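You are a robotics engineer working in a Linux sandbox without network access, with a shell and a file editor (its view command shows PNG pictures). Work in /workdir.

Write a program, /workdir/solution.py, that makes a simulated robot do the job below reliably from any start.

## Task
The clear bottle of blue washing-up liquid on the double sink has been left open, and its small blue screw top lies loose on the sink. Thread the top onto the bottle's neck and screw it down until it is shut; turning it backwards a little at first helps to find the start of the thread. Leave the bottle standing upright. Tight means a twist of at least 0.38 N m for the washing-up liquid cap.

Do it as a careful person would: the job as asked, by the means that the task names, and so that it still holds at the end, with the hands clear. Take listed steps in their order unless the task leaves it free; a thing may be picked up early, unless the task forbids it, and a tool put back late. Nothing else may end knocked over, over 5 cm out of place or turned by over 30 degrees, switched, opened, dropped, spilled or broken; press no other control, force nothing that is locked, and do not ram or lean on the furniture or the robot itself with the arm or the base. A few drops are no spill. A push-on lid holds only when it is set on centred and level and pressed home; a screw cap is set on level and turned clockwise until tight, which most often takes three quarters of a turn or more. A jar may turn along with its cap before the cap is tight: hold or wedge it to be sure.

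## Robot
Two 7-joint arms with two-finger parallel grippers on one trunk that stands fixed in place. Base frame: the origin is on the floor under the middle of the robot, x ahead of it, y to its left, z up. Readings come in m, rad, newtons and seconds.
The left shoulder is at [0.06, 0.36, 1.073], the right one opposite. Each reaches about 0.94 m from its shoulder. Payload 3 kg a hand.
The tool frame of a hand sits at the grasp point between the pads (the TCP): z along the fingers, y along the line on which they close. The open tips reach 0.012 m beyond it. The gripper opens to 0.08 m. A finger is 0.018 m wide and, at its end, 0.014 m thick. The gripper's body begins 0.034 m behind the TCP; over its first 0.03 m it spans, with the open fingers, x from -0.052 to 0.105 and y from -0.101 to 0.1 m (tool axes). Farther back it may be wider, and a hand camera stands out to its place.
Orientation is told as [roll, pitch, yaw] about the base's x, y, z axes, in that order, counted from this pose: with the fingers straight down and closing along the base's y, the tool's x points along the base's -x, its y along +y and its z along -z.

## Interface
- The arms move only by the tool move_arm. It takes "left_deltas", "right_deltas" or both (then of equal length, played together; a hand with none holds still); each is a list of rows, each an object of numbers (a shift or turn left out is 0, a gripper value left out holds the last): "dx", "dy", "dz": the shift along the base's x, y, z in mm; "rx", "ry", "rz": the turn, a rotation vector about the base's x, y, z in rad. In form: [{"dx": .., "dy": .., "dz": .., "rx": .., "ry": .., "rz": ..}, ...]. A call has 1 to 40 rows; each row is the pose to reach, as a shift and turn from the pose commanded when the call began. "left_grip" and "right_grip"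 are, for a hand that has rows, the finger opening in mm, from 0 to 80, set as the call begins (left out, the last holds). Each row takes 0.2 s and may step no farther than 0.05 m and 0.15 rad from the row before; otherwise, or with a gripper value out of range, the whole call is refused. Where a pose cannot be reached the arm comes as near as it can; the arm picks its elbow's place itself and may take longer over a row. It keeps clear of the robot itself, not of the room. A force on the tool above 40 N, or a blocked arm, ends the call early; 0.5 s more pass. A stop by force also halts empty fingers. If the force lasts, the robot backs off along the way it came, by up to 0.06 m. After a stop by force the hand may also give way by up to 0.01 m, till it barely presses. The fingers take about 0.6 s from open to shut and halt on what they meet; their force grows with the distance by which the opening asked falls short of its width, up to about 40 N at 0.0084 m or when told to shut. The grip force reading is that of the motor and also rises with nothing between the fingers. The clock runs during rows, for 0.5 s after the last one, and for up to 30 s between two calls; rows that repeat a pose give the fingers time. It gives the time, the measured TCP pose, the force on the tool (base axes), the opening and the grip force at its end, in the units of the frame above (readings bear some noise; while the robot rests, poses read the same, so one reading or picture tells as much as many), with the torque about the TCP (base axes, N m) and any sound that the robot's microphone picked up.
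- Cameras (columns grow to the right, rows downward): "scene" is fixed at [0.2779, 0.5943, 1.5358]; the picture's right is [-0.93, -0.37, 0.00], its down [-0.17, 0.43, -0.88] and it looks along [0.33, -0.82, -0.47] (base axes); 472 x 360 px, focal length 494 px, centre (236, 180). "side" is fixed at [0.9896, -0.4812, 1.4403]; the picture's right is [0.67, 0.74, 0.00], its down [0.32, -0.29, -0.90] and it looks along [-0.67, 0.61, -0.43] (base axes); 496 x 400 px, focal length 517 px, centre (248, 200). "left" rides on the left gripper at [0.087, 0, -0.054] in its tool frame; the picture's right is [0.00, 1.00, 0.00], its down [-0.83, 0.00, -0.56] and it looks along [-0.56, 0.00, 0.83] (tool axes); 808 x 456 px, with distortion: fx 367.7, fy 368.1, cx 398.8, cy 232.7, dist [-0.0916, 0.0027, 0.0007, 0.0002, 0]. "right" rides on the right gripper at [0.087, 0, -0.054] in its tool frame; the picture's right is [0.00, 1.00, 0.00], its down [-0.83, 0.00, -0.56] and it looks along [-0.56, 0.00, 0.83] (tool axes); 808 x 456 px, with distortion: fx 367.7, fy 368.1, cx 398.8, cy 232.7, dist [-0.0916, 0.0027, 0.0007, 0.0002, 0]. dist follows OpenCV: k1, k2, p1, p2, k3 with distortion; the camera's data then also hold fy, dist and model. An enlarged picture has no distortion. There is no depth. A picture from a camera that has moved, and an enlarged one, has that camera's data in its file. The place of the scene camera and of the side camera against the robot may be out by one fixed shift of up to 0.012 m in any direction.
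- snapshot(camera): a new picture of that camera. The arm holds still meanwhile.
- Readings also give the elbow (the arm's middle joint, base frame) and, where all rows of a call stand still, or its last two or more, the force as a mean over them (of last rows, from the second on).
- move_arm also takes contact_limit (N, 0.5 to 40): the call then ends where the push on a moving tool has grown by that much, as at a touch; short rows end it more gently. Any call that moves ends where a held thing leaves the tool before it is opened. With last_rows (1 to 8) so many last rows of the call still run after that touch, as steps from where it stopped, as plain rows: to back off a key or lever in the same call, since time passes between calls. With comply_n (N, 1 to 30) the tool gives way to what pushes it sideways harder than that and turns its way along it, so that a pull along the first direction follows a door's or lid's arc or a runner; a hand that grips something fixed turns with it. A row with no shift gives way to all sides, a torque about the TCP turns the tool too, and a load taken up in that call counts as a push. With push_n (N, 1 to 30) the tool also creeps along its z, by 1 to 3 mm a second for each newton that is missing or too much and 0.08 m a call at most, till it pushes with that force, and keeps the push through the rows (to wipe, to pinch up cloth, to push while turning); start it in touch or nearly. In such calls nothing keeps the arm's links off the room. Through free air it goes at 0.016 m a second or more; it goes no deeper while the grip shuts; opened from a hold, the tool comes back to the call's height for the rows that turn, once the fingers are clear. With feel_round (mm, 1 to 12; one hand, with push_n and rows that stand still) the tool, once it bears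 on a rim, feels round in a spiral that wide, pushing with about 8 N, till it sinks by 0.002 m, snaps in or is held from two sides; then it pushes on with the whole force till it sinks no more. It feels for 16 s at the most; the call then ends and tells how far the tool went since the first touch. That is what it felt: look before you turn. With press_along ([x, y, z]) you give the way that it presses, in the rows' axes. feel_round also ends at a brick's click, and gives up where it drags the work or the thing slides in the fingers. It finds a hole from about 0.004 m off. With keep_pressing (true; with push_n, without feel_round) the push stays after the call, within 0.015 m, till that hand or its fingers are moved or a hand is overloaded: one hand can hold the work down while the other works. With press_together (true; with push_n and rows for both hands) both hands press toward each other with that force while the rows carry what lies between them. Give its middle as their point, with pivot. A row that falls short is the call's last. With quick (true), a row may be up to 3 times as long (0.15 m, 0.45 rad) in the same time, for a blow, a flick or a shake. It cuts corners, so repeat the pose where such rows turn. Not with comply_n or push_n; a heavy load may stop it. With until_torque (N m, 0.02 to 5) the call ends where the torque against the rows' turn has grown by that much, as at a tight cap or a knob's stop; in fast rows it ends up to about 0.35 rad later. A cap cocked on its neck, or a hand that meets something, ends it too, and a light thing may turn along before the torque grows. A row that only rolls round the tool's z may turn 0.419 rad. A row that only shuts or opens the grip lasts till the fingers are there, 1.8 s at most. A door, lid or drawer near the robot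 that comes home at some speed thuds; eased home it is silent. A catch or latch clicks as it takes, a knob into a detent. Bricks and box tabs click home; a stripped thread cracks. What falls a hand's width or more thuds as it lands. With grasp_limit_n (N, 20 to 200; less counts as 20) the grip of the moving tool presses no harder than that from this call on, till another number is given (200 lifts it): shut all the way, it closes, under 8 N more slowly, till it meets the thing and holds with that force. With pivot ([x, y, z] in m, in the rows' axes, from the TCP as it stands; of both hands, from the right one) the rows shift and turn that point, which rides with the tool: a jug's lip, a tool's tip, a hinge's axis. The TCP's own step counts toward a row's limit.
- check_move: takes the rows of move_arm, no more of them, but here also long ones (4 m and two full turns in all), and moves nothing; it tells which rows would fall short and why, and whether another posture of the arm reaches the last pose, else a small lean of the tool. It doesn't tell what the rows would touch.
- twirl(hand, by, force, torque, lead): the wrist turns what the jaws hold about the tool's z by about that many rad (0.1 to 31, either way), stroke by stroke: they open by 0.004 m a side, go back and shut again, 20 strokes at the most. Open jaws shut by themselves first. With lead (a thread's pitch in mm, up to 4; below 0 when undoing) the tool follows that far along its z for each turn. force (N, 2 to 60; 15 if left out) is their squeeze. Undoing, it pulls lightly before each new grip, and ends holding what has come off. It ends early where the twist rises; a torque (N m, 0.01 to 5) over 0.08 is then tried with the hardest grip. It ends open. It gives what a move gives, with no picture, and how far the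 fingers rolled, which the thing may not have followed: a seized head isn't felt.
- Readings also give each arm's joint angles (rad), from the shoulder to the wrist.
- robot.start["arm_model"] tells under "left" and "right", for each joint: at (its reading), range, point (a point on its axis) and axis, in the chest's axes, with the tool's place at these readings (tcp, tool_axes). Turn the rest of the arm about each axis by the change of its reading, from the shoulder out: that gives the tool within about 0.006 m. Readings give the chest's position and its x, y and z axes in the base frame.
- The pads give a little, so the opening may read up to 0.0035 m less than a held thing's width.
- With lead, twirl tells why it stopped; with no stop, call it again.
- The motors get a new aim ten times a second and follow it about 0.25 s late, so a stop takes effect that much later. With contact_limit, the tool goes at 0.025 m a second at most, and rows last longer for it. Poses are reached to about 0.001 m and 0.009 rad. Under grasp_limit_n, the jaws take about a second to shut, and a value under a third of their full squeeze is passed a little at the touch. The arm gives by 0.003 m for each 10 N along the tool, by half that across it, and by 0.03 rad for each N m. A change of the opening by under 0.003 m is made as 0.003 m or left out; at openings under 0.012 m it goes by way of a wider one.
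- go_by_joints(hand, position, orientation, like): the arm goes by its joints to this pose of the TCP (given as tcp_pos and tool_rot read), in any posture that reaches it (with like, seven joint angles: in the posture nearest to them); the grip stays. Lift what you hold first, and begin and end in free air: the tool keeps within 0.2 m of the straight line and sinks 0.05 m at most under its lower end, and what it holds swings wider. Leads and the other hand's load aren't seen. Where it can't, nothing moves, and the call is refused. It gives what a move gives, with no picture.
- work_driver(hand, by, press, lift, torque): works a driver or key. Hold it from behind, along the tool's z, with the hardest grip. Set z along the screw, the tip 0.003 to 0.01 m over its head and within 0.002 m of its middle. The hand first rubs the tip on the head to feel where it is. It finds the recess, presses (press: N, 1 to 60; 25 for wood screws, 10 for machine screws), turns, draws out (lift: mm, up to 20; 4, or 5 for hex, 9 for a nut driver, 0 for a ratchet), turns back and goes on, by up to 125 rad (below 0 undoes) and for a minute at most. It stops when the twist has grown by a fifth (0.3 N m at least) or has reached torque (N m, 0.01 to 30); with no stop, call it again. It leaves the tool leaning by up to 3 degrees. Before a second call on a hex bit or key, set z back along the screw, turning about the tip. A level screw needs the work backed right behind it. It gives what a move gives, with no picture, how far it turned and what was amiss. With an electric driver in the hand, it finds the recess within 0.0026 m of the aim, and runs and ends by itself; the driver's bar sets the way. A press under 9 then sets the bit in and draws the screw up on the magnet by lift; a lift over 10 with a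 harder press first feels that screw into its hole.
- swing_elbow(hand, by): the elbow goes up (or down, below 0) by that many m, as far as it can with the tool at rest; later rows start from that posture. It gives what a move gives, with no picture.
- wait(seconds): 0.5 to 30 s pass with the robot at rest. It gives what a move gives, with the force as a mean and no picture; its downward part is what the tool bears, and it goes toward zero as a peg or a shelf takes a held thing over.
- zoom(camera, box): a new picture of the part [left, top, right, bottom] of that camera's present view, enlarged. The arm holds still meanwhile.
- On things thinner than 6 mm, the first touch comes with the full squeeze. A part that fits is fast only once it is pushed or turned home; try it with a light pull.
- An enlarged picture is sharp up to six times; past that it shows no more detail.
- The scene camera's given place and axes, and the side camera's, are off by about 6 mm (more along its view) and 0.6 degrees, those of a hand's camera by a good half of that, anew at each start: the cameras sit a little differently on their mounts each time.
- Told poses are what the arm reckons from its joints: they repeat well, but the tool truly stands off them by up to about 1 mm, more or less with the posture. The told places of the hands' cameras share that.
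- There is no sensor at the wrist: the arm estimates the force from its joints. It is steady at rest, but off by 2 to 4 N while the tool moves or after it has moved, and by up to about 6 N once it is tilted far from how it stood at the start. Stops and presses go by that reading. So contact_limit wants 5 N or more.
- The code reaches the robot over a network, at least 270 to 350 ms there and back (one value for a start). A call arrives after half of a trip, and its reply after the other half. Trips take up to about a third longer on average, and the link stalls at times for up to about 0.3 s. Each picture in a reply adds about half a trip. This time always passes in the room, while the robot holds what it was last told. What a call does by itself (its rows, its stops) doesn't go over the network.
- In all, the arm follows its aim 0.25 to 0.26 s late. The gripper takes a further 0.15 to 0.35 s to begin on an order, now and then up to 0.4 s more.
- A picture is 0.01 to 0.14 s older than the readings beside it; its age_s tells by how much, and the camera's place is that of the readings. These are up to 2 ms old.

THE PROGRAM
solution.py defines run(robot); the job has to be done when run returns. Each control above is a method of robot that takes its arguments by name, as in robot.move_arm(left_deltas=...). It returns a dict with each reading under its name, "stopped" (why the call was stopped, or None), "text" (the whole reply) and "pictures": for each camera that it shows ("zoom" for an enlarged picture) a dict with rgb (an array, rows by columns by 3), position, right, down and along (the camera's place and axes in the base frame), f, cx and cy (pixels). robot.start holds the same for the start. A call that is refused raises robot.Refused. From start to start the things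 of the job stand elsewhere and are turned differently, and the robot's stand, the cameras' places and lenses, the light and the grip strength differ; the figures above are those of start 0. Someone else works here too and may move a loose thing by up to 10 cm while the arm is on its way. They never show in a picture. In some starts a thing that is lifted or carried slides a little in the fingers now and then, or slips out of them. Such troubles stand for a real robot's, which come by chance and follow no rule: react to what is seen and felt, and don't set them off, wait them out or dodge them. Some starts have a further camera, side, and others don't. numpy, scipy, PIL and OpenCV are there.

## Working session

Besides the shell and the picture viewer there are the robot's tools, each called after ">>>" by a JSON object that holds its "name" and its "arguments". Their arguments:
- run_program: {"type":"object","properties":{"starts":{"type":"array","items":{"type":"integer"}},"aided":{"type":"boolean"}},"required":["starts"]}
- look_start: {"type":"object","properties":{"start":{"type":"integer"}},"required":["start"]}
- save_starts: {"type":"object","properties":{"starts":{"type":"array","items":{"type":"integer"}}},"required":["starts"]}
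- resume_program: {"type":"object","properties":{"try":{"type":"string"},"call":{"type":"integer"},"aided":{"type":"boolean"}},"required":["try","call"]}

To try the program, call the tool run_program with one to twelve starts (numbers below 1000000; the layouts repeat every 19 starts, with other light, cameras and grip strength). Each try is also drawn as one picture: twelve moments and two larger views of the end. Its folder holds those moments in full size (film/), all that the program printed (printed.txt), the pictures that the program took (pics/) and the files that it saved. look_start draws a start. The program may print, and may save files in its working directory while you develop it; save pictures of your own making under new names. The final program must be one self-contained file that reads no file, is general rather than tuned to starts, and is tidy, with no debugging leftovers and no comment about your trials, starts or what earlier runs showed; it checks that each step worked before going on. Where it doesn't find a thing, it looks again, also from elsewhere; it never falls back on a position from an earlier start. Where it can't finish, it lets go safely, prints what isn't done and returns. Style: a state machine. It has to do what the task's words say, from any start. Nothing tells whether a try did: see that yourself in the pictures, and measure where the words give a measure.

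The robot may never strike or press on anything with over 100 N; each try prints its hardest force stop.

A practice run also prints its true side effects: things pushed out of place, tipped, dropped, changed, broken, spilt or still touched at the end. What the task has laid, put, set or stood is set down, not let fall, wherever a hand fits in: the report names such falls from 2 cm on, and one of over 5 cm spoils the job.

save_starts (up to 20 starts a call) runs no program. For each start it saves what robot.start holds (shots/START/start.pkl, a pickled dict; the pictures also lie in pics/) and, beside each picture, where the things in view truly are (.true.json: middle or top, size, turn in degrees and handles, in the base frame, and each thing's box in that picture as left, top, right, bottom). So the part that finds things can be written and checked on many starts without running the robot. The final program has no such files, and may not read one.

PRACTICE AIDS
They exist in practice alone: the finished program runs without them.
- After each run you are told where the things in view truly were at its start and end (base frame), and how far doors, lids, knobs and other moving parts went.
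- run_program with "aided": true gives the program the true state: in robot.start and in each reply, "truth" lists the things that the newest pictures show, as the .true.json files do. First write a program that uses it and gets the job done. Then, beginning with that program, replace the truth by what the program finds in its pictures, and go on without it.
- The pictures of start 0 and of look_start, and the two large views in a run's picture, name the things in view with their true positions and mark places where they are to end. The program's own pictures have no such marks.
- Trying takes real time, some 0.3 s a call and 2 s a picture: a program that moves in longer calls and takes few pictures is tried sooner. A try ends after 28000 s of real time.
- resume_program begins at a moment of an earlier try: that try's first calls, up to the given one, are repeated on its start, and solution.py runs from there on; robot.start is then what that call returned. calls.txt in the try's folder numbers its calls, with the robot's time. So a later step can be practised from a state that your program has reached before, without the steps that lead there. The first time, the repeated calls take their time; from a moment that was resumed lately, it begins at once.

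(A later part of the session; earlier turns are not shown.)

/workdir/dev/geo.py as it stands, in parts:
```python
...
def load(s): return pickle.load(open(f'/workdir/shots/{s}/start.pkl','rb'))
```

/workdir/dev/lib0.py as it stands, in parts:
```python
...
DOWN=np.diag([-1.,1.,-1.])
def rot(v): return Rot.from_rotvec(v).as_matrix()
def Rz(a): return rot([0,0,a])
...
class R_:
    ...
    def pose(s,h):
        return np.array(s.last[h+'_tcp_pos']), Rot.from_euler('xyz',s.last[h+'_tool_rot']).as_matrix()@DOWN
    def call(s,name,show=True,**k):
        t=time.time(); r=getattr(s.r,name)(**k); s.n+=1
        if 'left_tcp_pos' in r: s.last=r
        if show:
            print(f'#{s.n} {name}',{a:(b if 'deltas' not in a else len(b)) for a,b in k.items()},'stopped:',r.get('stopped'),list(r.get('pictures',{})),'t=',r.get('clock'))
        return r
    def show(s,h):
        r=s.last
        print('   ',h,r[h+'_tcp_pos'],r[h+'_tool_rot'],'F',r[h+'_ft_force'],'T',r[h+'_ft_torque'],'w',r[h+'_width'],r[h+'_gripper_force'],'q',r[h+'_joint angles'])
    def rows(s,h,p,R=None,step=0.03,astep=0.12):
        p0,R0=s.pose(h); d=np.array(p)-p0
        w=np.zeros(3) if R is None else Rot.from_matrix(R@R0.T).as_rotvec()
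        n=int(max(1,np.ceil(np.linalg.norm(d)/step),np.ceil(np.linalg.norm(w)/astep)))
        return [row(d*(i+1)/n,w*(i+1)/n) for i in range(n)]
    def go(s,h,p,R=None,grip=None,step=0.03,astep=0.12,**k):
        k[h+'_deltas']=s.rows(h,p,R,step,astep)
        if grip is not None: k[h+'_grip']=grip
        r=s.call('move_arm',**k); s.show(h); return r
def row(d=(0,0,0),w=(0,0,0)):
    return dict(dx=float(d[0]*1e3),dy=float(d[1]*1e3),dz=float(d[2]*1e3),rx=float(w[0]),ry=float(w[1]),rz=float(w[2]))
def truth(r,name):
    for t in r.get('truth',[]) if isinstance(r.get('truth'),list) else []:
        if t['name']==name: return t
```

View /tmp/v.png

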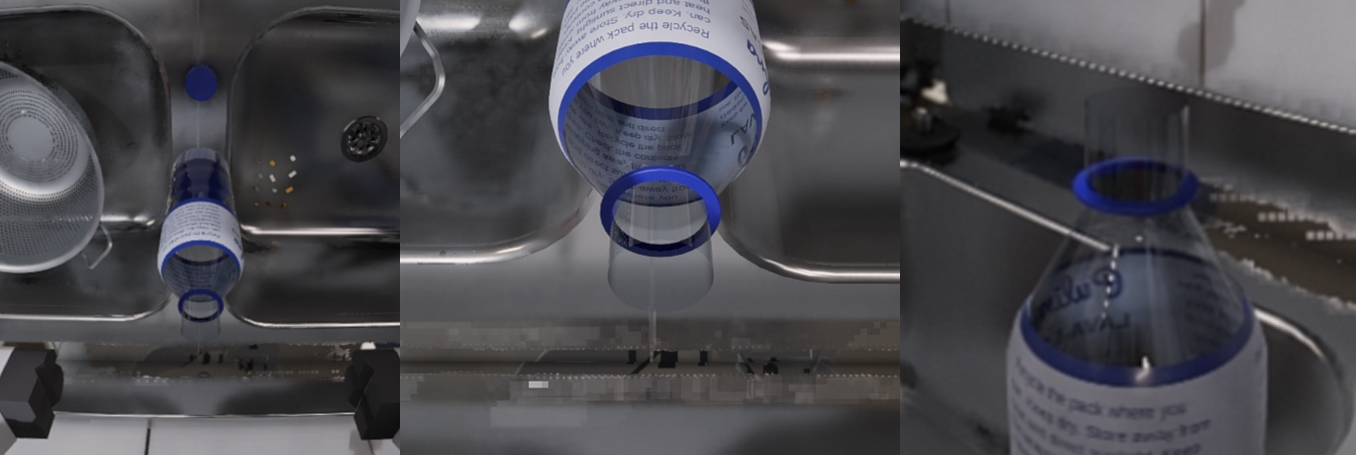

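```bash
cd /workdir/dev; cat > kin.py <<'EOF'
class Kin:
    def __init__(s,start,h):
        m=start['arm_model'][h]; s.q0=np.array(m['at']); s.lim=np.array(m['range'])
        s.pt=np.array(m['point'])+np.array(start['chest position']); s.ax=np.array(m['axis']); s.ax/=np.linalg.norm(s.ax,axis=1)[:,None]
        s.tcp=np.array(m['tcp'])+np.array(start['chest position']); s.R=Rot.from_matrix(np.array(m['tool_axes']).T).as_matrix()
    def fk(s,q):
        R=np.eye(3); t=np.zeros(3); P=[];A=[]
        for i in range(7):
            P.append(R@s.pt[i]+t); A.append(R@s.ax[i])
            Ri=cv2.Rodrigues(s.ax[i]*(q[i]-s.q0[i]))[0]
            t=t+R@(s.pt[i]-Ri@s.pt[i]); R=R@Ri
        return R@s.tcp+t,R@s.R,np.array(P),np.array(A)
    def ik(s,p,R,q,n=60):
        q=np.array(q,float)
        for _ in range(n):
            t,Rq,P,A=s.fk(q)
            e=np.r_[p-t,0.3*cv2.Rodrigues(R@Rq.T)[0].ravel()]
            if np.linalg.norm(e)<2e-4: return q
            J=np.vstack([np.cross(A,t-P).T,0.3*A.T])
            d=J.T@np.linalg.solve(J@J.T+1e-4*np.eye(6),e)
            q=np.clip(q+d*min(1,0.3/np.abs(d).max()),s.lim[:,0],s.lim[:,1])
        return None
def side(psi,up=1):
    z=np.array([np.cos(psi),np.sin(psi),0]); x=np.array([0,0,up*1.]); return np.stack([x,np.cross(z,x),z],1)
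EOF
cat lib0.py kin.py > /tmp/k.py; cat >> /tmp/k.py <<'EOF'
np.set_printoptions(precision=2,suppress=True,linewidth=150)
d=pickle.load(open('/workdir/shots/15/start.pkl','rb'))
K=Kin(d,'left')
for B in [(0.81,0.02),(0.75,-0.03),(0.65,0.02),(0.55,0.02),(0.55,0.2)]:
  for psi in [-100,-80,-60,-40]:
    R=side(np.radians(psi)); p=np.array([*B,0.99])
    q=K.q0.copy(); p0,R0,_,_=K.fk(q); w=Rot.from_matrix(R@R0.T).as_rotvec()
    for a in np.linspace(0,1,20):
        q=K.ik(p0+(p-p0)*a,rot(w*a)@R0,q)
        if q is None: break
    if q is None: print(B,psi,None,a); continue
    _,_,P,_=K.fk(q); print(B,psi,q,'elbow',P[3],'wrist',P[4])
EOF
python3 /tmp/k.py
```

```text
(0.81, 0.02) -100 [0.09 1.31 0.23 0.63 1.35 1.51 1.22] elbow [0.38 0.31 1.08] wrist [0.76 0.24 1.02]
(0.81, 0.02) -80 [0.09 0.93 0.21 1.26 1.68 1.16 0.9 ] elbow [0.36 0.31 1.2 ] wrist [0.71 0.21 1.04]
(0.81, 0.02) -60 [0.15 0.79 0.21 1.48 2.09 0.89 0.63] elbow [0.34 0.3  1.24] wrist [0.66 0.17 1.06]
(0.81, 0.02) -40 [0.24 0.73 0.18 1.54 2.64 0.72 0.27] elbow [0.32 0.28 1.25] wrist [0.64 0.13 1.07]
(0.75, -0.03) -100 [0.12 1.   0.23 1.16 1.45 1.4  1.  ] elbow [0.36 0.3  1.18] wrist [0.71 0.19 1.04]
(0.75, -0.03) -80 [0.15 0.79 0.23 1.5  1.79 1.1  0.77] elbow [0.33 0.3  1.24] wrist [0.65 0.16 1.05]
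(0.75, -0.03) -60 [0.22 0.68 0.23 1.65 2.25 0.88 0.49] elbow [0.31 0.29 1.27] wrist [0.61 0.13 1.07]
(0.75, -0.03) -40 [0.32 0.63 0.18 1.7  2.81 0.76 0.13] elbow [0.29 0.27 1.28] wrist [0.58 0.09 1.08]
(0.65, 0.02) -100 [0.11 0.65 0.14 1.74 1.54 1.48 0.76] elbow [0.31 0.32 1.27] wrist [0.63 0.23 1.05]
(0.65, 0.02) -80 [0.16 0.5  0.13 1.98 1.9  1.25 0.6 ] elbow [0.28 0.31 1.31] wrist [0.56 0.22 1.06]
(0.65, 0.02) -60 [0.25 0.4  0.13 2.12 2.35 1.06 0.4 ] elbow [0.25 0.3  1.33] wrist [0.52 0.18 1.07]
(0.65, 0.02) -40 [0.35 0.35 0.12 2.17 2.86 0.96 0.12] elbow [0.23 0.29 1.34] wrist [0.48 0.14 1.08]
(0.55, 0.02) -100 [0.17 0.42 0.1  2.11 1.62 1.49 0.61] elbow [0.26 0.32 1.33] wrist [0.54 0.23 1.06]
(0.55, 0.02) -80 [0.24 0.29 0.09 2.31 2.   1.29 0.48] elbow [0.22 0.31 1.35] wrist [0.47 0.22 1.07]
(0.55, 0.02) -60 [0.35 0.19 0.1  2.43 2.47 1.14 0.3 ] elbow [0.19 0.3  1.37] wrist [0.42 0.19 1.07]
(0.55, 0.02) -40 None 1.0
(0.55, 0.2) -100 [ 0.    0.39 -0.12  2.15  1.36  1.77  0.57] elbow [0.26 0.37 1.33] wrist [0.54 0.41 1.06]
(0.55, 0.2) -80 [ 0.06  0.24 -0.15  2.4   1.66  1.56  0.51] elbow [0.21 0.36 1.36] wrist [0.47 0.4  1.07]
(0.55, 0.2) -60 [ 0.17  0.1  -0.17  2.59  2.05  1.36  0.41] elbow [0.17 0.36 1.38] wrist [0.42 0.36 1.07]
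(0.55, 0.2) -40 [ 0.3   0.   -0.16  2.7   2.53  1.21  0.24] elbow [0.14 0.35 1.39] wrist [0.38 0.32 1.08]
```

```bash
cd /workdir/dev; cat > e2.py <<'EOF'
def tr(r):
    for t in r.get('truth',[]):
        if 'washing' in t['name']: print('      T',t['name'],t['centre'],t['yaw'],t['tilt'],t['foot_top_z'])
def run(robot):
    R=R_(robot)
    B=np.array(truth(robot.start,'washing-up liquid')['centre'][:2]); C=np.array([0.65,0.02])
    R.go('right',[C[0]-0.02,C[1],1.16],DOWN)
    R.go('right',[*C,0.95],DOWN,grip=50)
    R.call('snapshot',camera='right')
    R.go('right',[*C,0.8905],DOWN,step=0.015)
    R.call('snapshot',camera='right')
    R.call('move_arm',right_deltas=[row()],right_grip=0); R.show('right')
    tr(R.call('snapshot',camera='right'))
    R.go('right',[*C,0.93],DOWN,step=0.015)
    R.go('right',[0.56,-0.2,1.16],DOWN)
    tr(R.call('snapshot',camera='right'))
    S=side(-np.pi/2)
    R.go('left',[B[0]-0.05,B[1]+0.17,1.12],S)
    R.call('snapshot',camera='left')
    R.go('left',[B[0],B[1]+0.08,0.99],S)
    R.call('snapshot',camera='left')
    R.go('left',[B[0],B[1]+0.004,0.99],S,step=0.015)
    R.call('snapshot',camera='left')
    R.call('move_arm',left_deltas=[row()],left_grip=0,grasp_limit_n=30); R.show('left')
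    tr(R.call('snapshot',camera='left'))
    R.go('left',[B[0],B[1]+0.004,0.994],S,step=0.015)
    R.go('left',[0.61,B[1]+0.004,0.994],S,step=0.015)
    R.go('left',[0.61,B[1]+0.004,0.99],S,step=0.015)
    tr(R.call('snapshot',camera='left'))
    R.go('right',[0.59,B[1],1.15],DOWN)
    r=R.call('snapshot',camera='right'); tr(r)
    W=np.array(truth(r,'washing-up liquid')['centre'][:2])
    R.go('right',[*W,1.125],DOWN)
    tr(R.call('snapshot',camera='right'))
    R.go('right',[*W,1.09],DOWN,contact_limit=6,step=0.004)
    tr(R.call('snapshot',camera='right'))
    for i in range(6):
        r=R.call('move_arm',right_deltas=[row(w=[0,0,0.1*(k+1)]) for k in range(3)],push_n=5); R.show('right'); tr(r)
    for i in range(16):
        r=R.call('move_arm',right_deltas=[row(w=[0,0,-0.1*(k+1)]) for k in range(3)],push_n=5,until_torque=0.3); R.show('right'); tr(r)
        if r['stopped']: print(r['text']); break
    tr(R.call('snapshot',camera='right'))
EOF
cat lib0.py kin.py e2.py > ../solution.py
```

```text
(no output)
```

>>> {"name": "run_program", "arguments": {"starts": [15], "aided": true}}

```text
start 15: the program ran to its end; ended at 79 s after 51 calls; force stops 0; side effects: washup liquid is still touched; washup liquid/cap is still touched; picture: runs/003_start15/film.png
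truly, at the start (base frame, m): washing-up liquid middle [0.748, 0.02, 0.987], turned 180.0 degrees
truly, at the end (base frame, m): washing-up liquid middle [0.612, 0.018, 0.988], turned -164.0 degrees; washing-up liquid cap middle [0.613, 0.021, 1.095], turned 32.0 degrees; near sink tap knob middle [1.004, 0.19, 1.13], turned to 0.0 degrees (shut 0.0, open 90.0)
truly, parts that move: near sink tap knob turns from 0 (shut) to 90 (open) degrees: 0 at the start, 0 to 0 on the way, 0 at the end; near sink tap spout turns from -70 (shut) to 70 (open) degrees: -48 at the start, -48 to -48 on the way, -48 at the end
4, -1.499] F [0.7, -3.2, 3.5] T [0.04, -0.1, 0.0] w 0.0284 41.2 q [0.637, 0.361, -0.044, 1.497, 0.012, 1.283, 2.091]
      T washing-up liquid [0.612, 0.019, 0.988] -163.0 1 [0.875, 1.101]
      T washing-up liquid cap [0.612, 0.02, 1.095] 65.0 1 [1.084, 1.105]
#46 move_arm {'right_deltas': 3, 'push_n': 5, 'until_torque': 0.3} stopped: None [] t= 72.9
    right [0.6115, 0.0169, 1.102] [0.0, -0.003, -1.803] F [-0.5, -5.7, 3.3] T [0.04, -0.11, 0.01] w 0.0284 40.8 q [1.419, 0.621, -1.108, 1.473, 0.555, 1.393, 2.091]
      T washing-up liquid [0.612, 0.019, 0.988] -163.0 1 [0.875, 1.101]
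      T washing-up liquid cap [0.612, 0.02, 1.095] 47.0 1 [1.084, 1.105]
#47 move_arm {'right_deltas': 3, 'push_n': 5, 'until_torque': 0.3} stopped: None [] t= 74.5
    right [0.6109, 0.0175, 1.1021] [0.002, -0.005, -2.071] F [-3.3, -3.8, 1.3] T [0.09, -0.03, 0.01] w 0.0284 41.0 q [1.499, 1.271, -1.806, 1.407, 1.299, 1.845, 2.091]
      T washing-up liquid [0.612, 0.018, 0.988] -163.0 1 [0.875, 1.101]
      T washing-up liquid cap [0.613, 0.021, 1.095] 32.0 1 [1.084, 1.105]
#48 move_arm {'right_deltas': 3, 'push_n': 5, 'until_torque': 0.3} stopped: None [] t= 75.7
    right [0.6106, 0.0175, 1.1021] [0.003, -0.009, -2.072] F [-4.6, -2.9, 3.2] T [-0.09, -0.28, -0.04] w 0.0284 41.2 q [1.452, 1.415, -1.951, 1.398, 1.463, 1.97, 2.072]
      T washing-up liquid [0.612, 0.018, 0.988] -164.0 2 [0.874, 1.102]
      T washing-up liquid cap [0.613, 0.021, 1.095] 32.0 1 [1.084, 1.105]
#49 move_arm {'right_deltas': 3, 'push_n': 5, 'until_torque': 0.3} stopped: None [] t= 76.8
    right [0.6106, 0.0176, 1.1021] [0.003, -0.007, -2.072] F [-4.4, -2.9, 3.3] T [-0.08, -0.25, -0.04] w 0.0284 40.7 q [1.452, 1.415, -1.951, 1.398, 1.464, 1.97, 2.072]
      T washing-up liquid [0.612, 0.018, 0.988] -164.0 2 [0.874, 1.102]
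      T washing-up liquid cap [0.613, 0.021, 1.095] 32.0 1 [1.084, 1.105]
#50 move_arm {'right_deltas': 3, 'push_n': 5, 'until_torque': 0.3} stopped: None [] t= 77.9
    right [0.6106, 0.0176, 1.1021] [0.003, -0.007, -2.072] F [-4.5, -3.0, 3.2] T [-0.06, -0.27, -0.04] w 0.0284 41.0 q [1.452, 1.415, -1.951, 1.4, 1.464, 1.97, 2.072]
      T washing-up liquid [0.612, 0.018, 0.988] -164.0 2 [0.874, 1.102]
      T washing-up liquid cap [0.613, 0.021, 1.095] 32.0 1 [1.084, 1.105]
#51 snapshot {'camera': 'right'} stopped: None ['right'] t= None
      T washing-up liquid [0.612, 0.018, 0.988] -164.0 2 [0.874, 1.102]
      T washing-up liquid cap [0.613, 0.021, 1.095] 32.0 1 [1.084, 1.105]
```

```bash
cd /workdir/runs/003_start15; cut -c1-190 printed.txt | sed 's/washing-up liquid//; s/stopped: None//; s/ q \[.*//' | head -130 | grep -v snapshot; ls pics | grep png
```

```text
#1 move_arm {'right_deltas': 12}  [] t= 3.9
    right [0.6301, 0.0196, 1.1603] [0.0, 0.0, -0.002] F [-1.1, -0.9, -0.8] T [0.08, -0.2, 0.05] w 0.08 0.1
#2 move_arm {'right_deltas': 8, 'right_grip': 50}  [] t= 6.5
    right [0.6497, 0.0197, 0.9506] [0.0, 0.0, 0.0] F [-0.7, 0.2, -1.6] T [0.07, -0.03, -0.08] w 0.05 0.0
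#4 move_arm {'right_deltas': 5}  [] t= 9.7
    right [0.6501, 0.0207, 0.8899] [0.0, 0.0, -0.002] F [0.9, -0.2, -1.3] T [-0.08, 0.02, 0.05] w 0.05 0.0
#6 move_arm {'right_deltas': 1, 'right_grip': 0}  [] t= 12.5
    right [0.6501, 0.0207, 0.89] [0.0, 0.0, 0.006] F [0.4, 0.4, -0.6] T [-0.15, -0.06, 0.06] w 0.0284 41.4
      T  [0.748, 0.02, 0.987] 180.0 0 [0.875, 1.1]
      T  cap [0.65, 0.021, 0.885] 180.0 0 [0.875, 0.895]
#8 move_arm {'right_deltas': 3}  [] t= 14.7
    right [0.6502, 0.02, 0.9293] [0.002, -0.002, -0.004] F [-0.3, -0.1, -1.0] T [-0.02, -0.04, -0.08] w 0.0284 41.0
#9 move_arm {'right_deltas': 12}  [] t= 18.0
    right [0.56, -0.1997, 1.1598] [-0.003, 0.004, -0.002] F [-1.2, -1.7, -1.0] T [0.13, -0.16, 0.05] w 0.0284 41.1
      T  [0.748, 0.02, 0.987] 180.0 0 [0.875, 1.1]
      T  cap [0.56, -0.2, 1.153] 180.0 0 [1.143, 1.163]
#11 move_arm {'left_deltas': 18}  [] t= 23.1
    left [0.6982, 0.19, 1.12] [1.278, 1.567, 2.849] F [-0.6, 2.0, -1.1] T [-0.43, -0.16, -0.11] w 0.08 0.1
#13 move_arm {'left_deltas': 6}  [] t= 25.9
    left [0.7479, 0.0995, 0.9898] [-1.604, 1.566, -0.03] F [0.3, 0.8, 0.4] T [-0.08, -0.06, -0.02] w 0.08 0.0
#15 move_arm {'left_deltas': 6}  [] t= 28.5
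    left [0.7472, 0.0238, 0.9905] [1.422, 1.567, 2.993] F [1.3, 2.7, 0.1] T [0.02, -0.11, -0.37] w 0.08 0.0
#17 move_arm {'left_deltas': 1, 'left_grip': 0, 'grasp_limit_n': 30}  [] t= 31.6
    left [0.7474, 0.0242, 0.9904] [1.44, 1.569, 3.009] F [1.7, 3.0, 0.1] T [-0.03, -0.11, -0.39] w 0.0632 24.6
      T  [0.748, 0.02, 0.988] 180.0 0 [0.875, 1.1]
      T  cap [0.559, -0.2, 1.153] 180.0 0 [1.143, 1.163]
#19 move_arm {'left_deltas': 1}  [] t= 33.2
    left [0.7483, 0.0243, 0.9931] [1.189, 1.569, 2.756] F [1.6, 2.8, -2.1] T [-0.18, -0.23, -0.41] w 0.0632 24.5
#20 move_arm {'left_deltas': 10}  [] t= 36.2
    left [0.61, 0.024, 0.994] [2.033, 1.567, -2.677] F [-0.4, 1.2, -3.2] T [-0.28, 0.11, -0.09] w 0.0636 23.4
#21 move_arm {'left_deltas': 1}  [] t= 37.3
    left [0.6104, 0.0237, 0.9935] [-2.103, 1.562, -0.53] F [0.6, 1.6, 4.3] T [-0.36, 0.1, -0.11] w 0.0634 21.6
      T  [0.611, 0.019, 0.988] 178.0 1 [0.875, 1.101]
      T  cap [0.559, -0.2, 1.153] 180.0 0 [1.143, 1.163]
#23 move_arm {'right_deltas': 8}  [] t= 40.4
    right [0.5907, 0.0202, 1.1502] [0.002, 0.002, 0.005] F [0.1, -1.4, -0.9] T [0.13, -0.04, 0.05] w 0.0284 40.7
      T  [0.611, 0.019, 0.988] 178.0 1 [0.875, 1.101]
      T  cap [0.59, 0.019, 1.142] -180.0 0 [1.132, 1.153]
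#25 move_arm {'right_deltas': 2}  [] t= 42.3
    right [0.6102, 0.0185, 1.1251] [0.004, 0.0, -0.002] F [-0.1, -0.2, 0.4] T [0.02, -0.04, 0.04] w 0.0284 40.8
      T  [0.611, 0.019, 0.988] 178.0 1 [0.875, 1.101]
      T  cap [0.61, 0.018, 1.117] 180.0 0 [1.107, 1.127]
#27 move_arm {'contact_limit': 6, 'right_deltas': 9} stopped: stopped in row 5 (right hand): the force on the tool changed by as much as was asked; the commanded pose now lies on the row's l
    right [0.6113, 0.0191, 1.1178] [-0.003, 0.0, -0.002] F [1.6, -0.2, -0.8] T [0.09, 0.08, 0.08] w 0.0284 41.5
      T  [0.611, 0.019, 0.988] 178.0 1 [0.875, 1.101]
      T  cap [0.611, 0.019, 1.11] 180.0 0 [1.1, 1.12]
#29 move_arm {'right_deltas': 3, 'push_n': 5}  [] t= 46.7
    right [0.611, 0.0189, 1.1176] [-0.002, -0.004, 0.297] F [-0.2, -0.6, 4.1] T [0.2, 0.01, -0.02] w 0.0284 41.0
      T  [0.611, 0.019, 0.988] 178.0 1 [0.875, 1.101]
      T  cap [0.611, 0.019, 1.11] -163.0 0 [1.1, 1.12]
#30 move_arm {'right_deltas': 3, 'push_n': 5}  [] t= 48.2
    right [0.6107, 0.0185, 1.1103] [0.0, -0.002, 0.597] F [-0.4, 0.2, -0.8] T [0.11, 0.0, -0.02] w 0.0284 41.2
      T  [0.611, 0.019, 0.988] 178.0 1 [0.875, 1.101]
      T  cap [0.61, 0.018, 1.103] -146.0 0 [1.093, 1.113]
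#31 move_arm {'right_deltas': 3, 'push_n': 5}  [] t= 49.7
    right [0.611, 0.0188, 1.1043] [0.0, -0.005, 0.894] F [0.2, -0.3, 2.3] T [0.18, 0.06, -0.16] w 0.0284 41.2
      T  [0.611, 0.019, 0.988] 178.0 1 [0.875, 1.101]
      T  cap [0.611, 0.018, 1.097] -129.0 0 [1.087, 1.107]
#32 move_arm {'right_deltas': 3, 'push_n': 5}  [] t= 51.2
    right [0.6113, 0.0185, 1.1042] [0.0, -0.004, 1.185] F [0.2, -0.3, 7.3] T [0.16, 0.18, -0.44] w 0.0284 40.6
      T  [0.611, 0.019, 0.988] -170.0 0 [0.875, 1.1]
      T  cap [0.611, 0.019, 1.097] -116.0 0 [1.087, 1.107]
#33 move_arm {'right_deltas': 3, 'push_n': 5}  [] t= 53.3
    right [0.6116, 0.0186, 1.1041] [-0.004, -0.002, 1.481] F [0.9, -0.3, 5.0] T [0.17, 0.1, -0.65] w 0.0288 41.0
      T  [0.612, 0.017, 0.988] -162.0 0 [0.875, 1.1]
      T  cap [0.612, 0.017, 1.097] -108.0 0 [1.086, 1.107]
#34 move_arm {'right_deltas': 3, 'push_n': 5}  [] t= 54.7
    right [0.611, 0.0192, 1.1043] [-0.005, -0.003, 1.775] F [0.3, 2.1, 2.8] T [-0.05, 0.16, -0.82] w 0.0284 41.1
      T  [0.612, 0.016, 0.988] -162.0 1 [0.875, 1.101]
      T  cap [0.612, 0.015, 1.097] -108.0 1 [1.087, 1.107]
#35 move_arm {'right_deltas': 3, 'push_n': 5, 'until_torque': 0.3}  [] t= 56.3
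    right [0.6112, 0.019, 1.1042] [-0.005, -0.005, 1.503] F [-1.2, 3.0, 6.3] T [-0.19, -0.08, 0.06] w 0.0284 40.8
      T  [0.612, 0.016, 0.988] -163.0 1 [0.875, 1.101]
      T  cap [0.611, 0.015, 1.097] -123.0 1 [1.086, 1.107]
#36 move_arm {'right_deltas': 3, 'push_n': 5, 'until_torque': 0.3}  [] t= 57.8
    right [0.6117, 0.0196, 1.104] [-0.004, -0.004, 1.206] F [2.4, 2.0, 6.6] T [-0.03, -0.13, 0.02] w 0.0284 40.8
      T  [0.611, 0.017, 0.988] -163.0 1 [0.875, 1.101]
      T  cap [0.61, 0.016, 1.096] -140.0 1 [1.086, 1.107]
#37 move_arm {'right_deltas': 3, 'push_n': 5, 'until_torque': 0.3}  [] t= 59.3
    right [0.6119, 0.0189, 1.1039] [-0.005, -0.007, 0.908] F [2.3, 0.4, 2.7] T [0.13, -0.18, -0.02] w 0.0284 40.6
      T  [0.611, 0.017, 0.988] -163.0 1 [0.875, 1.101]
      T  cap [0.61, 0.016, 1.096] -157.0 1 [1.086, 1.107]
#38 move_arm {'right_deltas': 3, 'push_n': 5, 'until_torque': 0.3}  [] t= 60.8
    right [0.6124, 0.0184, 1.1036] [-0.003, -0.008, 0.6] F [3.6, -0.3, 5.3] T [0.18, 0.05, -0.04] w 0.0284 40.4
      T  [0.611, 0.017, 0.988] -163.0 1 [0.875, 1.101]
      T  cap [0.609, 0.016, 1.096] -175.0 1 [1.086, 1.106]
#39 move_arm {'right_deltas': 3, 'push_n': 5, 'until_torque': 0.3}  [] t= 62.3
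    right [0.6126, 0.0177, 1.1033] [0.002, -0.011, 0.304] F [4.4, 0.3, 4.7] T [-0.01, 0.08, 0.01] w 0.0284 41.2
      T  [0.611, 0.017, 0.988] -163.0 1 [0.875, 1.101]
      T  cap [0.609, 0.016, 1.096] 168.0 1 [1.086, 1.106]
#40 move_arm {'right_deltas': 3, 'push_n': 5, 'until_torque': 0.3}  [] t= 63.8
    right [0.6128, 0.018, 1.1031] [0.0, -0.009, 0.0] F [5.0, -0.1, 3.9] T [0.08, 0.15, 0.02] w 0.0284 40.7
      T  [0.611, 0.018, 0.988] -163.0 1 [0.875, 1.101]
      T  cap [0.609, 0.018, 1.096] 151.0 1 [1.085, 1.106]
#41 move_arm {'right_deltas': 3, 'push_n': 5, 'until_torque': 0.3}  [] t= 65.3
    right [0.613, 0.0175, 1.1029] [0.002, -0.007, -0.3] F [3.3, -1.5, 4.6] T [0.0, -0.1, -0.01] w 0.0284 40.7
      T  [0.611, 0.018, 0.988] -163.0 1 [0.875, 1.101]
      T  cap [0.609, 0.018, 1.095] 133.0 1 [1.085, 1.106]
#42 move_arm {'right_deltas': 3, 'push_n': 5, 'until_torque': 0.3}  [] t= 66.8
    right [0.6131, 0.017, 1.1028] [0.002, -0.007, -0.601] F [3.2, -2.3, 3.9] T [-0.08, -0.04, -0.08] w 0.0284 40.8
      T  [0.611, 0.018, 0.988] -163.0 1 [0.875, 1.101]
      T  cap [0.61, 0.019, 1.095] 116.0 1 [1.085, 1.106]
#43 move_arm {'right_deltas': 3, 'push_n': 5, 'until_torque': 0.3}  [] t= 68.3
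    right [0.6124, 0.0168, 1.1025] [0.003, -0.005, -0.901] F [1.3, -2.0, 3.8] T [-0.01, -0.07, 0.03] w 0.0284 40.7
      T  [0.611, 0.019, 0.988] -163.0 1 [0.875, 1.101]
      T  cap [0.61, 0.019, 1.095] 99.0 1 [1.085, 1.105]
#44 move_arm {'right_deltas': 3, 'push_n': 5, 'until_torque': 0.3}  [] t= 70.0
    right [0.6122, 0.0169, 1.1022] [0.002, -0.005, -1.201] F [1.0, -3.0, 6.0] T [0.05, -0.06, -0.07] w 0.0284 41.1
      T  [0.612, 0.019, 0.988] -163.0 1 [0.875, 1.101]
      T  cap [0.611, 0.02, 1.095] 82.0 1 [1.085, 1.105]
#45 move_arm {'right_deltas': 3, 'push_n': 5, 'until_torque': 0.3}  [] t= 71.4
    right [0.6119, 0.0166, 1.102] [0.002, -0.004, -1.499] F [0.7, -3.2, 3.5] T [0.04, -0.1, 0.0] w 0.0284 41.2
      T  [0.612, 0.019, 0.988] -163.0 1 [0.875, 1.101]
      T  cap [0.612, 0.02, 1.095] 65.0 1 [1.084, 1.105]
#46 move_arm {'right_deltas': 3, 'push_n': 5, 'until_torque': 0.3}  [] t= 72.9
    right [0.6115, 0.0169, 1.102] [0.0, -0.003, -1.803] F [-0.5, -5.7, 3.3] T [0.04, -0.11, 0.01] w 0.0284 40.8
      T  [0.612, 0.019, 0.988] -163.0 1 [0.875, 1.101]
      T  cap [0.612, 0.02, 1.095] 47.0 1 [1.084, 1.105]
000_left.png
000_right.png
000_scene.png
000_side.png
004_right.png
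006_right.png
009_right.png
013_right.png
016_left.png
018_left.png
021_left.png
023_left.png
028_left.png
030_right.png
033_right.png
035_right.png
064_right.png
```

View /workdir/runs/003_start15/film.png

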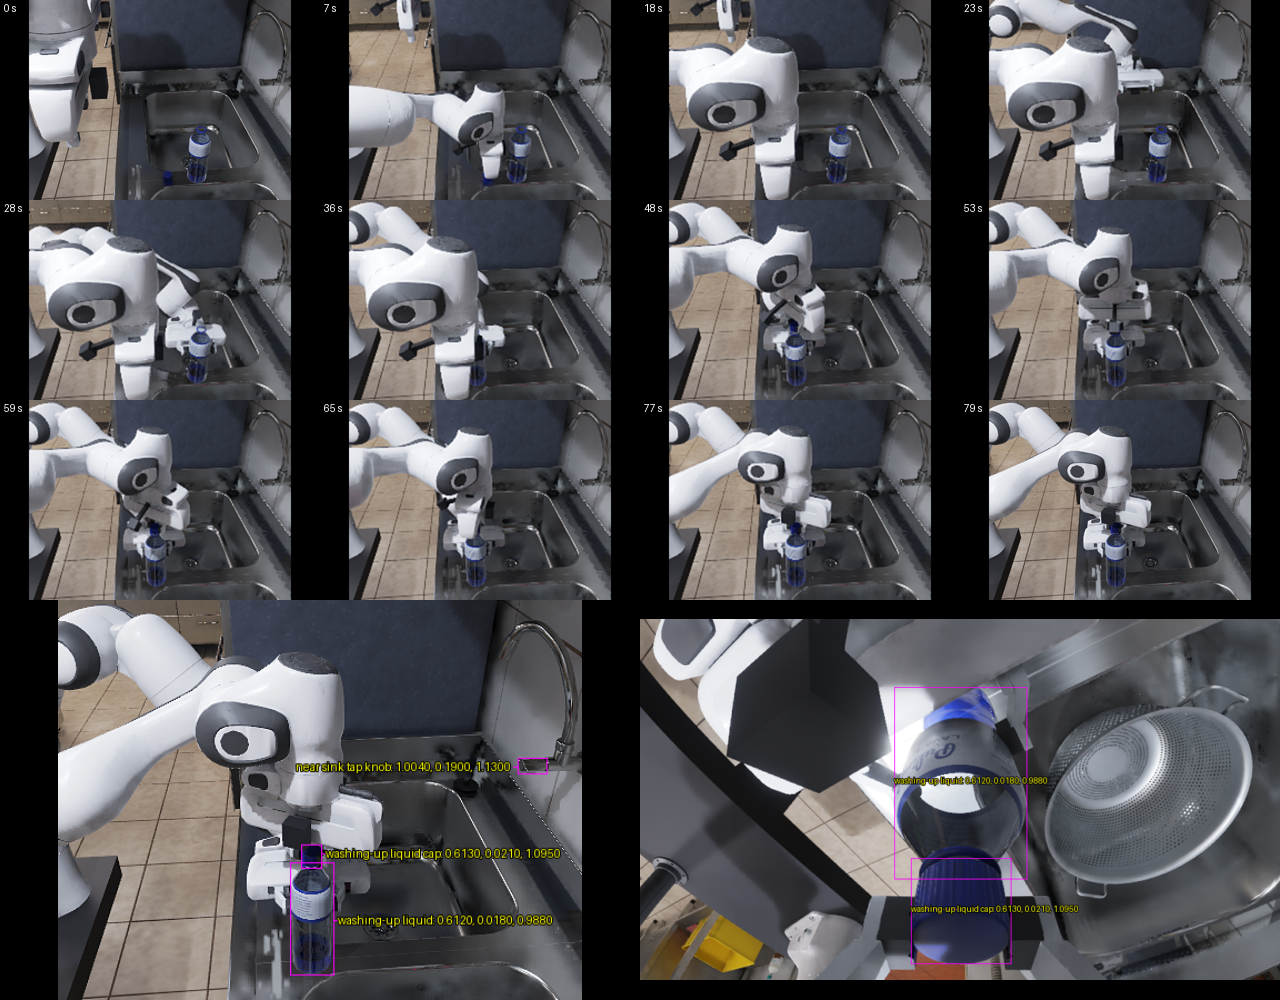

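```bash
cd /workdir/dev; cat >> lib0.py <<'EOF'
def tr(r):
    print('      T',[(t['name'][18:],t['centre'],t['yaw'],t['tilt']) for t in r.get('truth',[]) if 'washing' in t['name']])
def brief(R,h='right'):
    r=R.last; print('  t',r['clock'],r[h+'_tcp_pos'],r[h+'_tool_rot'],'F',r[h+'_ft_force'],'T',r[h+'_ft_torque'],'w',r[h+'_width'],r[h+'_gripper_force'],'| LF',r['left_ft_force'],r['left_ft_torque'],(r['stopped'] or '')[:150])
EOF
cat > e3.py <<'EOF'
def run(robot):
    R=R_(robot)
    R.call('move_arm',left_deltas=[row()],left_grip=0,grasp_limit_n=200); R.show('left')
    for i in range(3):
        r=R.call('twirl',hand='right',by=3.0,force=30,torque=0.45,lead=4); brief(R); tr(r)
        print([l for l in r['text'].split('\n') if not any(l.startswith(k) for k in ['left_','right_','chest','clock'])])
        print({k:v for k,v in r.items() if not any(k.startswith(a) for a in ['left_','right_','chest','clock','text','truth'])})
    tr(R.call('snapshot',camera='right'))
EOF
cat lib0.py kin.py e3.py > ../solution.py
```

```text
(no output)
```

>>> {"name": "resume_program", "arguments": {"try": "003_start15", "call": 31, "aided": true}}

```text
start 15: the program ran to its end; ended at 107 s after 5 calls; force stops 0; side effects: washup liquid is still touched; picture: runs/004_start15/film.png
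truly, at the start (base frame, m): washing-up liquid middle [0.748, 0.02, 0.987], turned 180.0 degrees
truly, at the end (base frame, m): washing-up liquid middle [0.612, 0.019, 0.988], turned 177.0 degrees; washing-up liquid cap middle [0.611, 0.015, 1.094], turned -35.0 degrees; near sink tap knob middle [1.004, 0.19, 1.13], turned to 0.0 degrees (shut 0.0, open 90.0)
truly, parts that move: near sink tap knob turns from 0 (shut) to 90 (open) degrees: 0 at the start, 0 to 0 on the way, 0 at the end; near sink tap spout turns from -70 (shut) to 70 (open) degrees: -48 at the start, -48 to -48 on the way, -48 at the end
#1 move_arm {'left_deltas': 1, 'left_grip': 0, 'grasp_limit_n': 200} stopped: None [] t= 51.3
    left [0.611, 0.0234, 0.993] [-2.593, 1.564, -1.019] F [0.3, -0.1, -1.7] T [-0.36, 0.32, 0.06] w 0.0628 39.9 q [0.14, 0.471, 0.127, 2.021, 1.745, 1.377, 0.623]
#2 twirl {'hand': 'right', 'by': 3.0, 'force': 30, 'torque': 0.45, 'lead': 4} stopped: None [] t= 68.1
  t 68.1 [0.6102, 0.0193, 1.1022] [0.004, -0.004, -0.013] F [-0.1, 0.2, -0.1] T [-0.01, -0.09, -0.05] w 0.0448 0.0 | LF [0.3, 1.4, -2.0] [-0.4, 0.08, -0.19] 
      T [('', [0.611, 0.019, 0.988], 178.0, 1), ('cap', [0.611, 0.018, 1.095], 59.0, 1)]
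['fingers rolled: 3.002', 'strokes: 3']
{'stopped': None, 'fingers rolled': 3.002, 'strokes': 3, 'pictures': {}}
#3 twirl {'hand': 'right', 'by': 3.0, 'force': 30, 'torque': 0.45, 'lead': 4} stopped: the twist at the wrist rose to the torque asked for [] t= 92.3
  t 92.3 [0.6105, 0.0192, 1.1018] [-0.003, 0.0, 1.435] F [-0.2, -1.4, -1.4] T [0.13, -0.03, -0.11] w 0.045 0.0 | LF [0.0, 2.1, 0.6] [-0.25, 0.0, -0.13] the twist at the wrist rose to the torque asked for
      T [('', [0.611, 0.019, 0.988], 177.0, 2), ('cap', [0.611, 0.015, 1.094], -35.0, 2)]
['fingers rolled: 1.484', 'strokes: 3', 'stopped: the twist at the wrist rose to the torque asked for']
{'stopped': 'the twist at the wrist rose to the torque asked for', 'fingers rolled': 1.484, 'strokes': 3, 'pictures': {}}
#4 twirl {'hand': 'right', 'by': 3.0, 'force': 30, 'torque': 0.45, 'lead': 4} stopped: the twist at the wrist rose to the torque asked for [] t= 106.4
  t 106.4 [0.611, 0.0185, 1.1018] [0.0, 0.003, 1.136] F [0.1, -0.8, -0.9] T [0.17, 0.01, -0.05] w 0.0448 0.0 | LF [1.1, 1.8, 0.9] [-0.09, -0.13, -0.09] the twist at the wrist rose to the torque asked for
      T [('', [0.612, 0.019, 0.988], 177.0, 2), ('cap', [0.611, 0.015, 1.094], -35.0, 2)]
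['fingers rolled: 0.14', 'strokes: 2', 'stopped: the twist at the wrist rose to the torque asked for']
{'stopped': 'the twist at the wrist rose to the torque asked for', 'fingers rolled': 0.14, 'strokes': 2, 'pictures': {}}
#5 snapshot {'camera': 'right'} stopped: None ['right'] t= None
      T [('', [0.612, 0.019, 0.988], 177.0, 2), ('cap', [0.611, 0.015, 1.094], -35.0, 2)]
```

```bash
cd /workdir/dev; cat > e4.py <<'EOF'
def extra(r): 
    e=[l for l in r['text'].split('\n') if not any(l.startswith(k) for k in ['left_','right_','chest','clock','right joints','left joints'])]
    if e: print('    ',e)
def run(robot):
    R=R_(robot)
    R.call('move_arm',left_deltas=[row()],left_grip=0,grasp_limit_n=200); R.show('left')
    r=R.call('twirl',hand='right',by=4.1,force=30,torque=0.45,lead=4); brief(R); tr(r)
    p,_=R.pose('right')
    R.go('right',p,Rz(0.9)@DOWN)
    r=R.call('move_arm',right_deltas=[row()],right_grip=0,grasp_limit_n=200); brief(R); tr(r)
    for i in range(30):
        r=R.call('move_arm',show=False,right_deltas=[row(w=[0,0,-0.05])]*2)
        t={t['name'][18:]:t['yaw'] for t in r['truth'] if 'washing' in t['name']}
        print(i,r['right_tool_rot'][2],'TR',r['right_ft_torque'][2],'TL',r['left_ft_torque'][2],'Fz',r['right_ft_force'][2],t,r['right_gripper_force']); extra(r)
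EOF
cat lib0.py kin.py e4.py > ../solution.py
```

```text
(no output)
```

>>> {"name": "resume_program", "arguments": {"try": "003_start15", "call": 31, "aided": true}}

```text
start 15: the program ran to its end; ended at 113 s after 34 calls; force stops 0; side effects: washup liquid is still touched; washup liquid/cap is still touched; picture: runs/005_start15/film.png
truly, at the start (base frame, m): washing-up liquid middle [0.748, 0.02, 0.987], turned 180.0 degrees
truly, at the end (base frame, m): washing-up liquid middle [0.611, 0.017, 0.988], turned 164.0 degrees; washing-up liquid cap middle [0.61, 0.019, 1.094], turned -56.0 degrees; near sink tap knob middle [1.004, 0.19, 1.13], turned to 0.0 degrees (shut 0.0, open 90.0)
truly, parts that move: near sink tap knob turns from 0 (shut) to 90 (open) degrees: 0 at the start, 0 to 0 on the way, 0 at the end
 move_arm {'right_deltas': 8} stopped: None [] t= 72.3
    right [0.6111, 0.019, 1.1017] [0.0, -0.002, 0.901] F [-0.2, -0.8, -0.3] T [0.2, -0.1, 0.0] w 0.0446 0.0 q [0.278, 0.386, 0.396, 1.497, -0.152, 1.286, -0.211]
#4 move_arm {'right_deltas': 1, 'right_grip': 0, 'grasp_limit_n': 200} stopped: None [] t= 74.3
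  t 74.3 [0.6109, 0.0191, 1.1018] [0.0, -0.002, 0.899] F [-1.2, -0.9, -0.1] T [0.23, -0.12, -0.01] w 0.0284 40.5 | LF [2.4, 1.3, -1.2] [-0.28, 0.03, -0.19] 
      T [('', [0.612, 0.019, 0.988], 177.0, 0), ('cap', [0.611, 0.019, 1.094], -4.0, 0)]
0 0.855 TR -0.04 TL -0.21 Fz -0.2 {'': 177.0, 'cap': -7.0} 40.7
1 0.806 TR -0.04 TL -0.19 Fz -0.5 {'': 177.0, 'cap': -10.0} 40.4
2 0.75 TR -0.03 TL -0.19 Fz -0.9 {'': 177.0, 'cap': -13.0} 40.8
3 0.703 TR -0.03 TL -0.24 Fz -0.4 {'': 177.0, 'cap': -15.0} 40.8
4 0.66 TR 0.07 TL -0.31 Fz -0.3 {'': 177.0, 'cap': -18.0} 40.9
5 0.611 TR 0.16 TL -0.38 Fz -1.4 {'': 177.0, 'cap': -21.0} 40.9
6 0.564 TR 0.27 TL -0.47 Fz -1.8 {'': 177.0, 'cap': -23.0} 40.7
7 0.515 TR 0.31 TL -0.54 Fz -1.4 {'': 177.0, 'cap': -26.0} 41.3
8 0.469 TR 0.33 TL -0.62 Fz 0.4 {'': 177.0, 'cap': -29.0} 41.1
9 0.416 TR 0.46 TL -0.7 Fz -0.1 {'': 177.0, 'cap': -32.0} 41.0
10 0.372 TR 0.47 TL -0.75 Fz -0.1 {'': 176.0, 'cap': -34.0} 40.7
11 0.318 TR 0.46 TL -0.73 Fz -1.3 {'': 176.0, 'cap': -35.0} 41.1
12 0.27 TR 0.52 TL -0.77 Fz -1.4 {'': 176.0, 'cap': -37.0} 41.1
13 0.222 TR 0.6 TL -0.83 Fz -0.9 {'': 176.0, 'cap': -39.0} 41.1
14 0.176 TR 0.61 TL -0.83 Fz -0.5 {'': 176.0, 'cap': -42.0} 41.1
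15 0.125 TR 0.67 TL -0.82 Fz -1.5 {'': 176.0, 'cap': -44.0} 41.1
16 0.071 TR 0.8 TL -0.94 Fz -0.8 {'': 176.0, 'cap': -45.0} 41.1
17 0.028 TR 0.9 TL -1.01 Fz -1.6 {'': 174.0, 'cap': -46.0} 41.2
18 -0.03 TR 0.74 TL -0.89 Fz -1.6 {'': 171.0, 'cap': -49.0} 40.7
19 -0.087 TR 0.53 TL -0.64 Fz -0.4 {'': 168.0, 'cap': -52.0} 41.1
20 -0.124 TR 0.72 TL -0.86 Fz -0.5 {'': 166.0, 'cap': -54.0} 40.7
21 -0.171 TR 0.79 TL -0.98 Fz 0.2 {'': 164.0, 'cap': -56.0} 40.8
22 -0.224 TR 0.73 TL -1.0 Fz -1.8 {'': 164.0, 'cap': -56.0} 40.9
23 -0.274 TR 0.63 TL -0.93 Fz -1.0 {'': 165.0, 'cap': -56.0} 41.1
24 -0.326 TR 0.51 TL -0.84 Fz 0.3 {'': 165.0, 'cap': -56.0} 40.8
25 -0.382 TR 0.44 TL -0.79 Fz 0.2 {'': 165.0, 'cap': -55.0} 40.7
26 -0.433 TR 0.36 TL -0.81 Fz -0.4 {'': 165.0, 'cap': -55.0} 41.3
27 -0.48 TR 0.45 TL -0.93 Fz -1.2 {'': 165.0, 'cap': -56.0} 41.3
28 -0.525 TR 0.62 TL -0.91 Fz -0.7 {'': 164.0, 'cap': -56.0} 41.0
29 -0.569 TR 0.78 TL -1.05 Fz -0.5 {'': 164.0, 'cap': -56.0} 41.0
```

```bash
cd /workdir/dev; cat > e5.py <<'EOF'
def run(robot):
    R=R_(robot)
    R.call('move_arm',left_deltas=[row()],left_grip=0,grasp_limit_n=200); R.show('left')
    W=np.array([0.611,0.019])
    def go(p,Rm=DOWN,**k):
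        return R.call('move_arm',show=False,right_deltas=R.rows('right',p,Rm,k.pop('step',0.03)),**k)
    go([*W,1.135])
    R.call('snapshot',camera='right'); R.call('zoom',camera='right',box=[250,186,550,456])
    go([*W,1.15])
    R.call('zoom',camera='right',box=[250,186,550,456])
    go([*W,1.135],Rz(1.5)@DOWN)
    R.call('zoom',camera='right',box=[250,186,550,456])
    go([*W,1.135],Rz(-1.2)@DOWN)
    R.call('zoom',camera='right',box=[250,186,550,456])
    for d in [(0,0),(-1,0),(-2,0),(-3,0),(1,0),(2,0),(3,0),(0,-1),(0,-2),(0,-3),(0,1),(0,2),(0,3)]:
        q=W+np.array(d)*1e-3
        go([*q,1.123]); go([*q,1.123])
        p0=R.last['right_tcp_pos']
        r=go([*q,1.112],contact_limit=6,step=0.002)
        print(d,p0,r['right_tcp_pos'],r['right_ft_force'],bool(r['stopped'])); tr(r)
        go([*r['right_tcp_pos'][:2],1.125])
EOF
cat lib0.py kin.py e5.py > ../solution.py
```

```text
(no output)
```

>>> {"name": "resume_program", "arguments": {"try": "003_start15", "call": 26, "aided": true}}

```text
start 15: the program ran to its end; ended at 133 s after 62 calls; force stops 0; side effects: washup liquid is still touched; washup liquid/cap is still touched; picture: runs/006_start15/film.png
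truly, at the start (base frame, m): washing-up liquid middle [0.748, 0.02, 0.987], turned 180.0 degrees
truly, at the end (base frame, m): washing-up liquid middle [0.611, 0.019, 0.988], turned 178.0 degrees; washing-up liquid cap middle [0.611, 0.022, 1.118], turned 180.0 degrees; near sink tap knob middle [1.004, 0.19, 1.13], turned to 0.0 degrees (shut 0.0, open 90.0)
truly, parts that move: near sink tap knob turns from 0 (shut) to 90 (open) degrees: 0 at the start, 0 to 0 on the way, 0 at the end; near sink tap spout turns from -70 (shut) to 70 (open) degrees: -48 at the start, -48 to -48 on the way, -48 at the end
56]} stopped: None ['zoom'] t= None
#6 zoom {'camera': 'right', 'box': [250, 186, 550, 456]} stopped: None ['zoom'] t= None
#8 zoom {'camera': 'right', 'box': [250, 186, 550, 456]} stopped: None ['zoom'] t= None
#10 zoom {'camera': 'right', 'box': [250, 186, 550, 456]} stopped: None ['zoom'] t= None
(0, 0) [0.6108, 0.0189, 1.123] [0.6108, 0.0191, 1.1124] [-1.3, -0.5, -1.1] False
      T [('', [0.611, 0.019, 0.988], 178.0, 1), ('cap', [0.61, 0.019, 1.105], -180.0, 0)]
(-1, 0) [0.6104, 0.019, 1.1225] [0.61, 0.0188, 1.112] [-0.9, -0.9, 0.8] False
      T [('', [0.611, 0.019, 0.988], 178.0, 1), ('cap', [0.61, 0.019, 1.105], 180.0, 0)]
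(-2, 0) [0.6095, 0.0188, 1.1232] [0.6094, 0.0196, 1.1123] [-1.2, -1.0, -0.3] False
      T [('', [0.611, 0.019, 0.988], 178.0, 1), ('cap', [0.609, 0.019, 1.105], 180.0, 0)]
(-3, 0) [0.6086, 0.0195, 1.1225] [0.6081, 0.019, 1.1178] [0.3, -0.2, -0.1] True
      T [('', [0.61, 0.019, 0.988], 178.0, 1), ('cap', [0.608, 0.019, 1.11], 180.0, 0)]
(1, 0) [0.613, 0.019, 1.1227] [0.612, 0.0194, 1.1175] [1.0, -1.8, -0.2] True
      T [('', [0.611, 0.019, 0.988], 178.0, 1), ('cap', [0.612, 0.019, 1.11], 180.0, 0)]
(2, 0) [0.6124, 0.0195, 1.1226] [0.6135, 0.0192, 1.1176] [-0.3, -1.8, -0.2] True
      T [('', [0.611, 0.019, 0.988], 178.0, 1), ('cap', [0.613, 0.019, 1.11], -180.0, 0)]
(3, 0) [0.6138, 0.0189, 1.1229] [0.6137, 0.0193, 1.1176] [0.2, -0.4, -1.2] True
      T [('', [0.611, 0.019, 0.988], 178.0, 1), ('cap', [0.614, 0.019, 1.11], -180.0, 0)]
(0, -1) [0.6111, 0.018, 1.123] [0.6109, 0.0185, 1.1175] [-0.8, -0.2, -0.8] True
      T [('', [0.611, 0.019, 0.988], 178.0, 1), ('cap', [0.61, 0.018, 1.11], -180.0, 0)]
(0, -2) [0.6116, 0.0165, 1.1221] [0.6109, 0.0178, 1.1177] [0.4, -1.3, -0.4] True
      T [('', [0.611, 0.019, 0.988], 178.0, 1), ('cap', [0.611, 0.018, 1.11], 180.0, 1)]
(0, -3) [0.6105, 0.0158, 1.1226] [0.6113, 0.0162, 1.1178] [0.0, -1.1, -0.9] True
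      T [('', [0.611, 0.019, 0.988], 177.0, 1), ('cap', [0.611, 0.016, 1.11], 180.0, 0)]
(0, 1) [0.6112, 0.0198, 1.1233] [0.611, 0.0198, 1.1175] [-0.9, -0.7, 0.7] True
      T [('', [0.611, 0.019, 0.988], 178.0, 1), ('cap', [0.611, 0.02, 1.11], 180.0, 0)]
(0, 2) [0.6113, 0.0204, 1.1228] [0.6113, 0.0214, 1.1177] [0.1, 0.1, -0.7] True
      T [('', [0.611, 0.019, 0.988], 178.0, 1), ('cap', [0.611, 0.021, 1.11], 180.0, 0)]
(0, 3) [0.6109, 0.022, 1.1233] [0.6114, 0.0221, 1.1177] [-0.8, -0.9, -0.5] True
      T [('', [0.611, 0.019, 0.988], 178.0, 1), ('cap', [0.611, 0.022, 1.11], 180.0, 0)]
```

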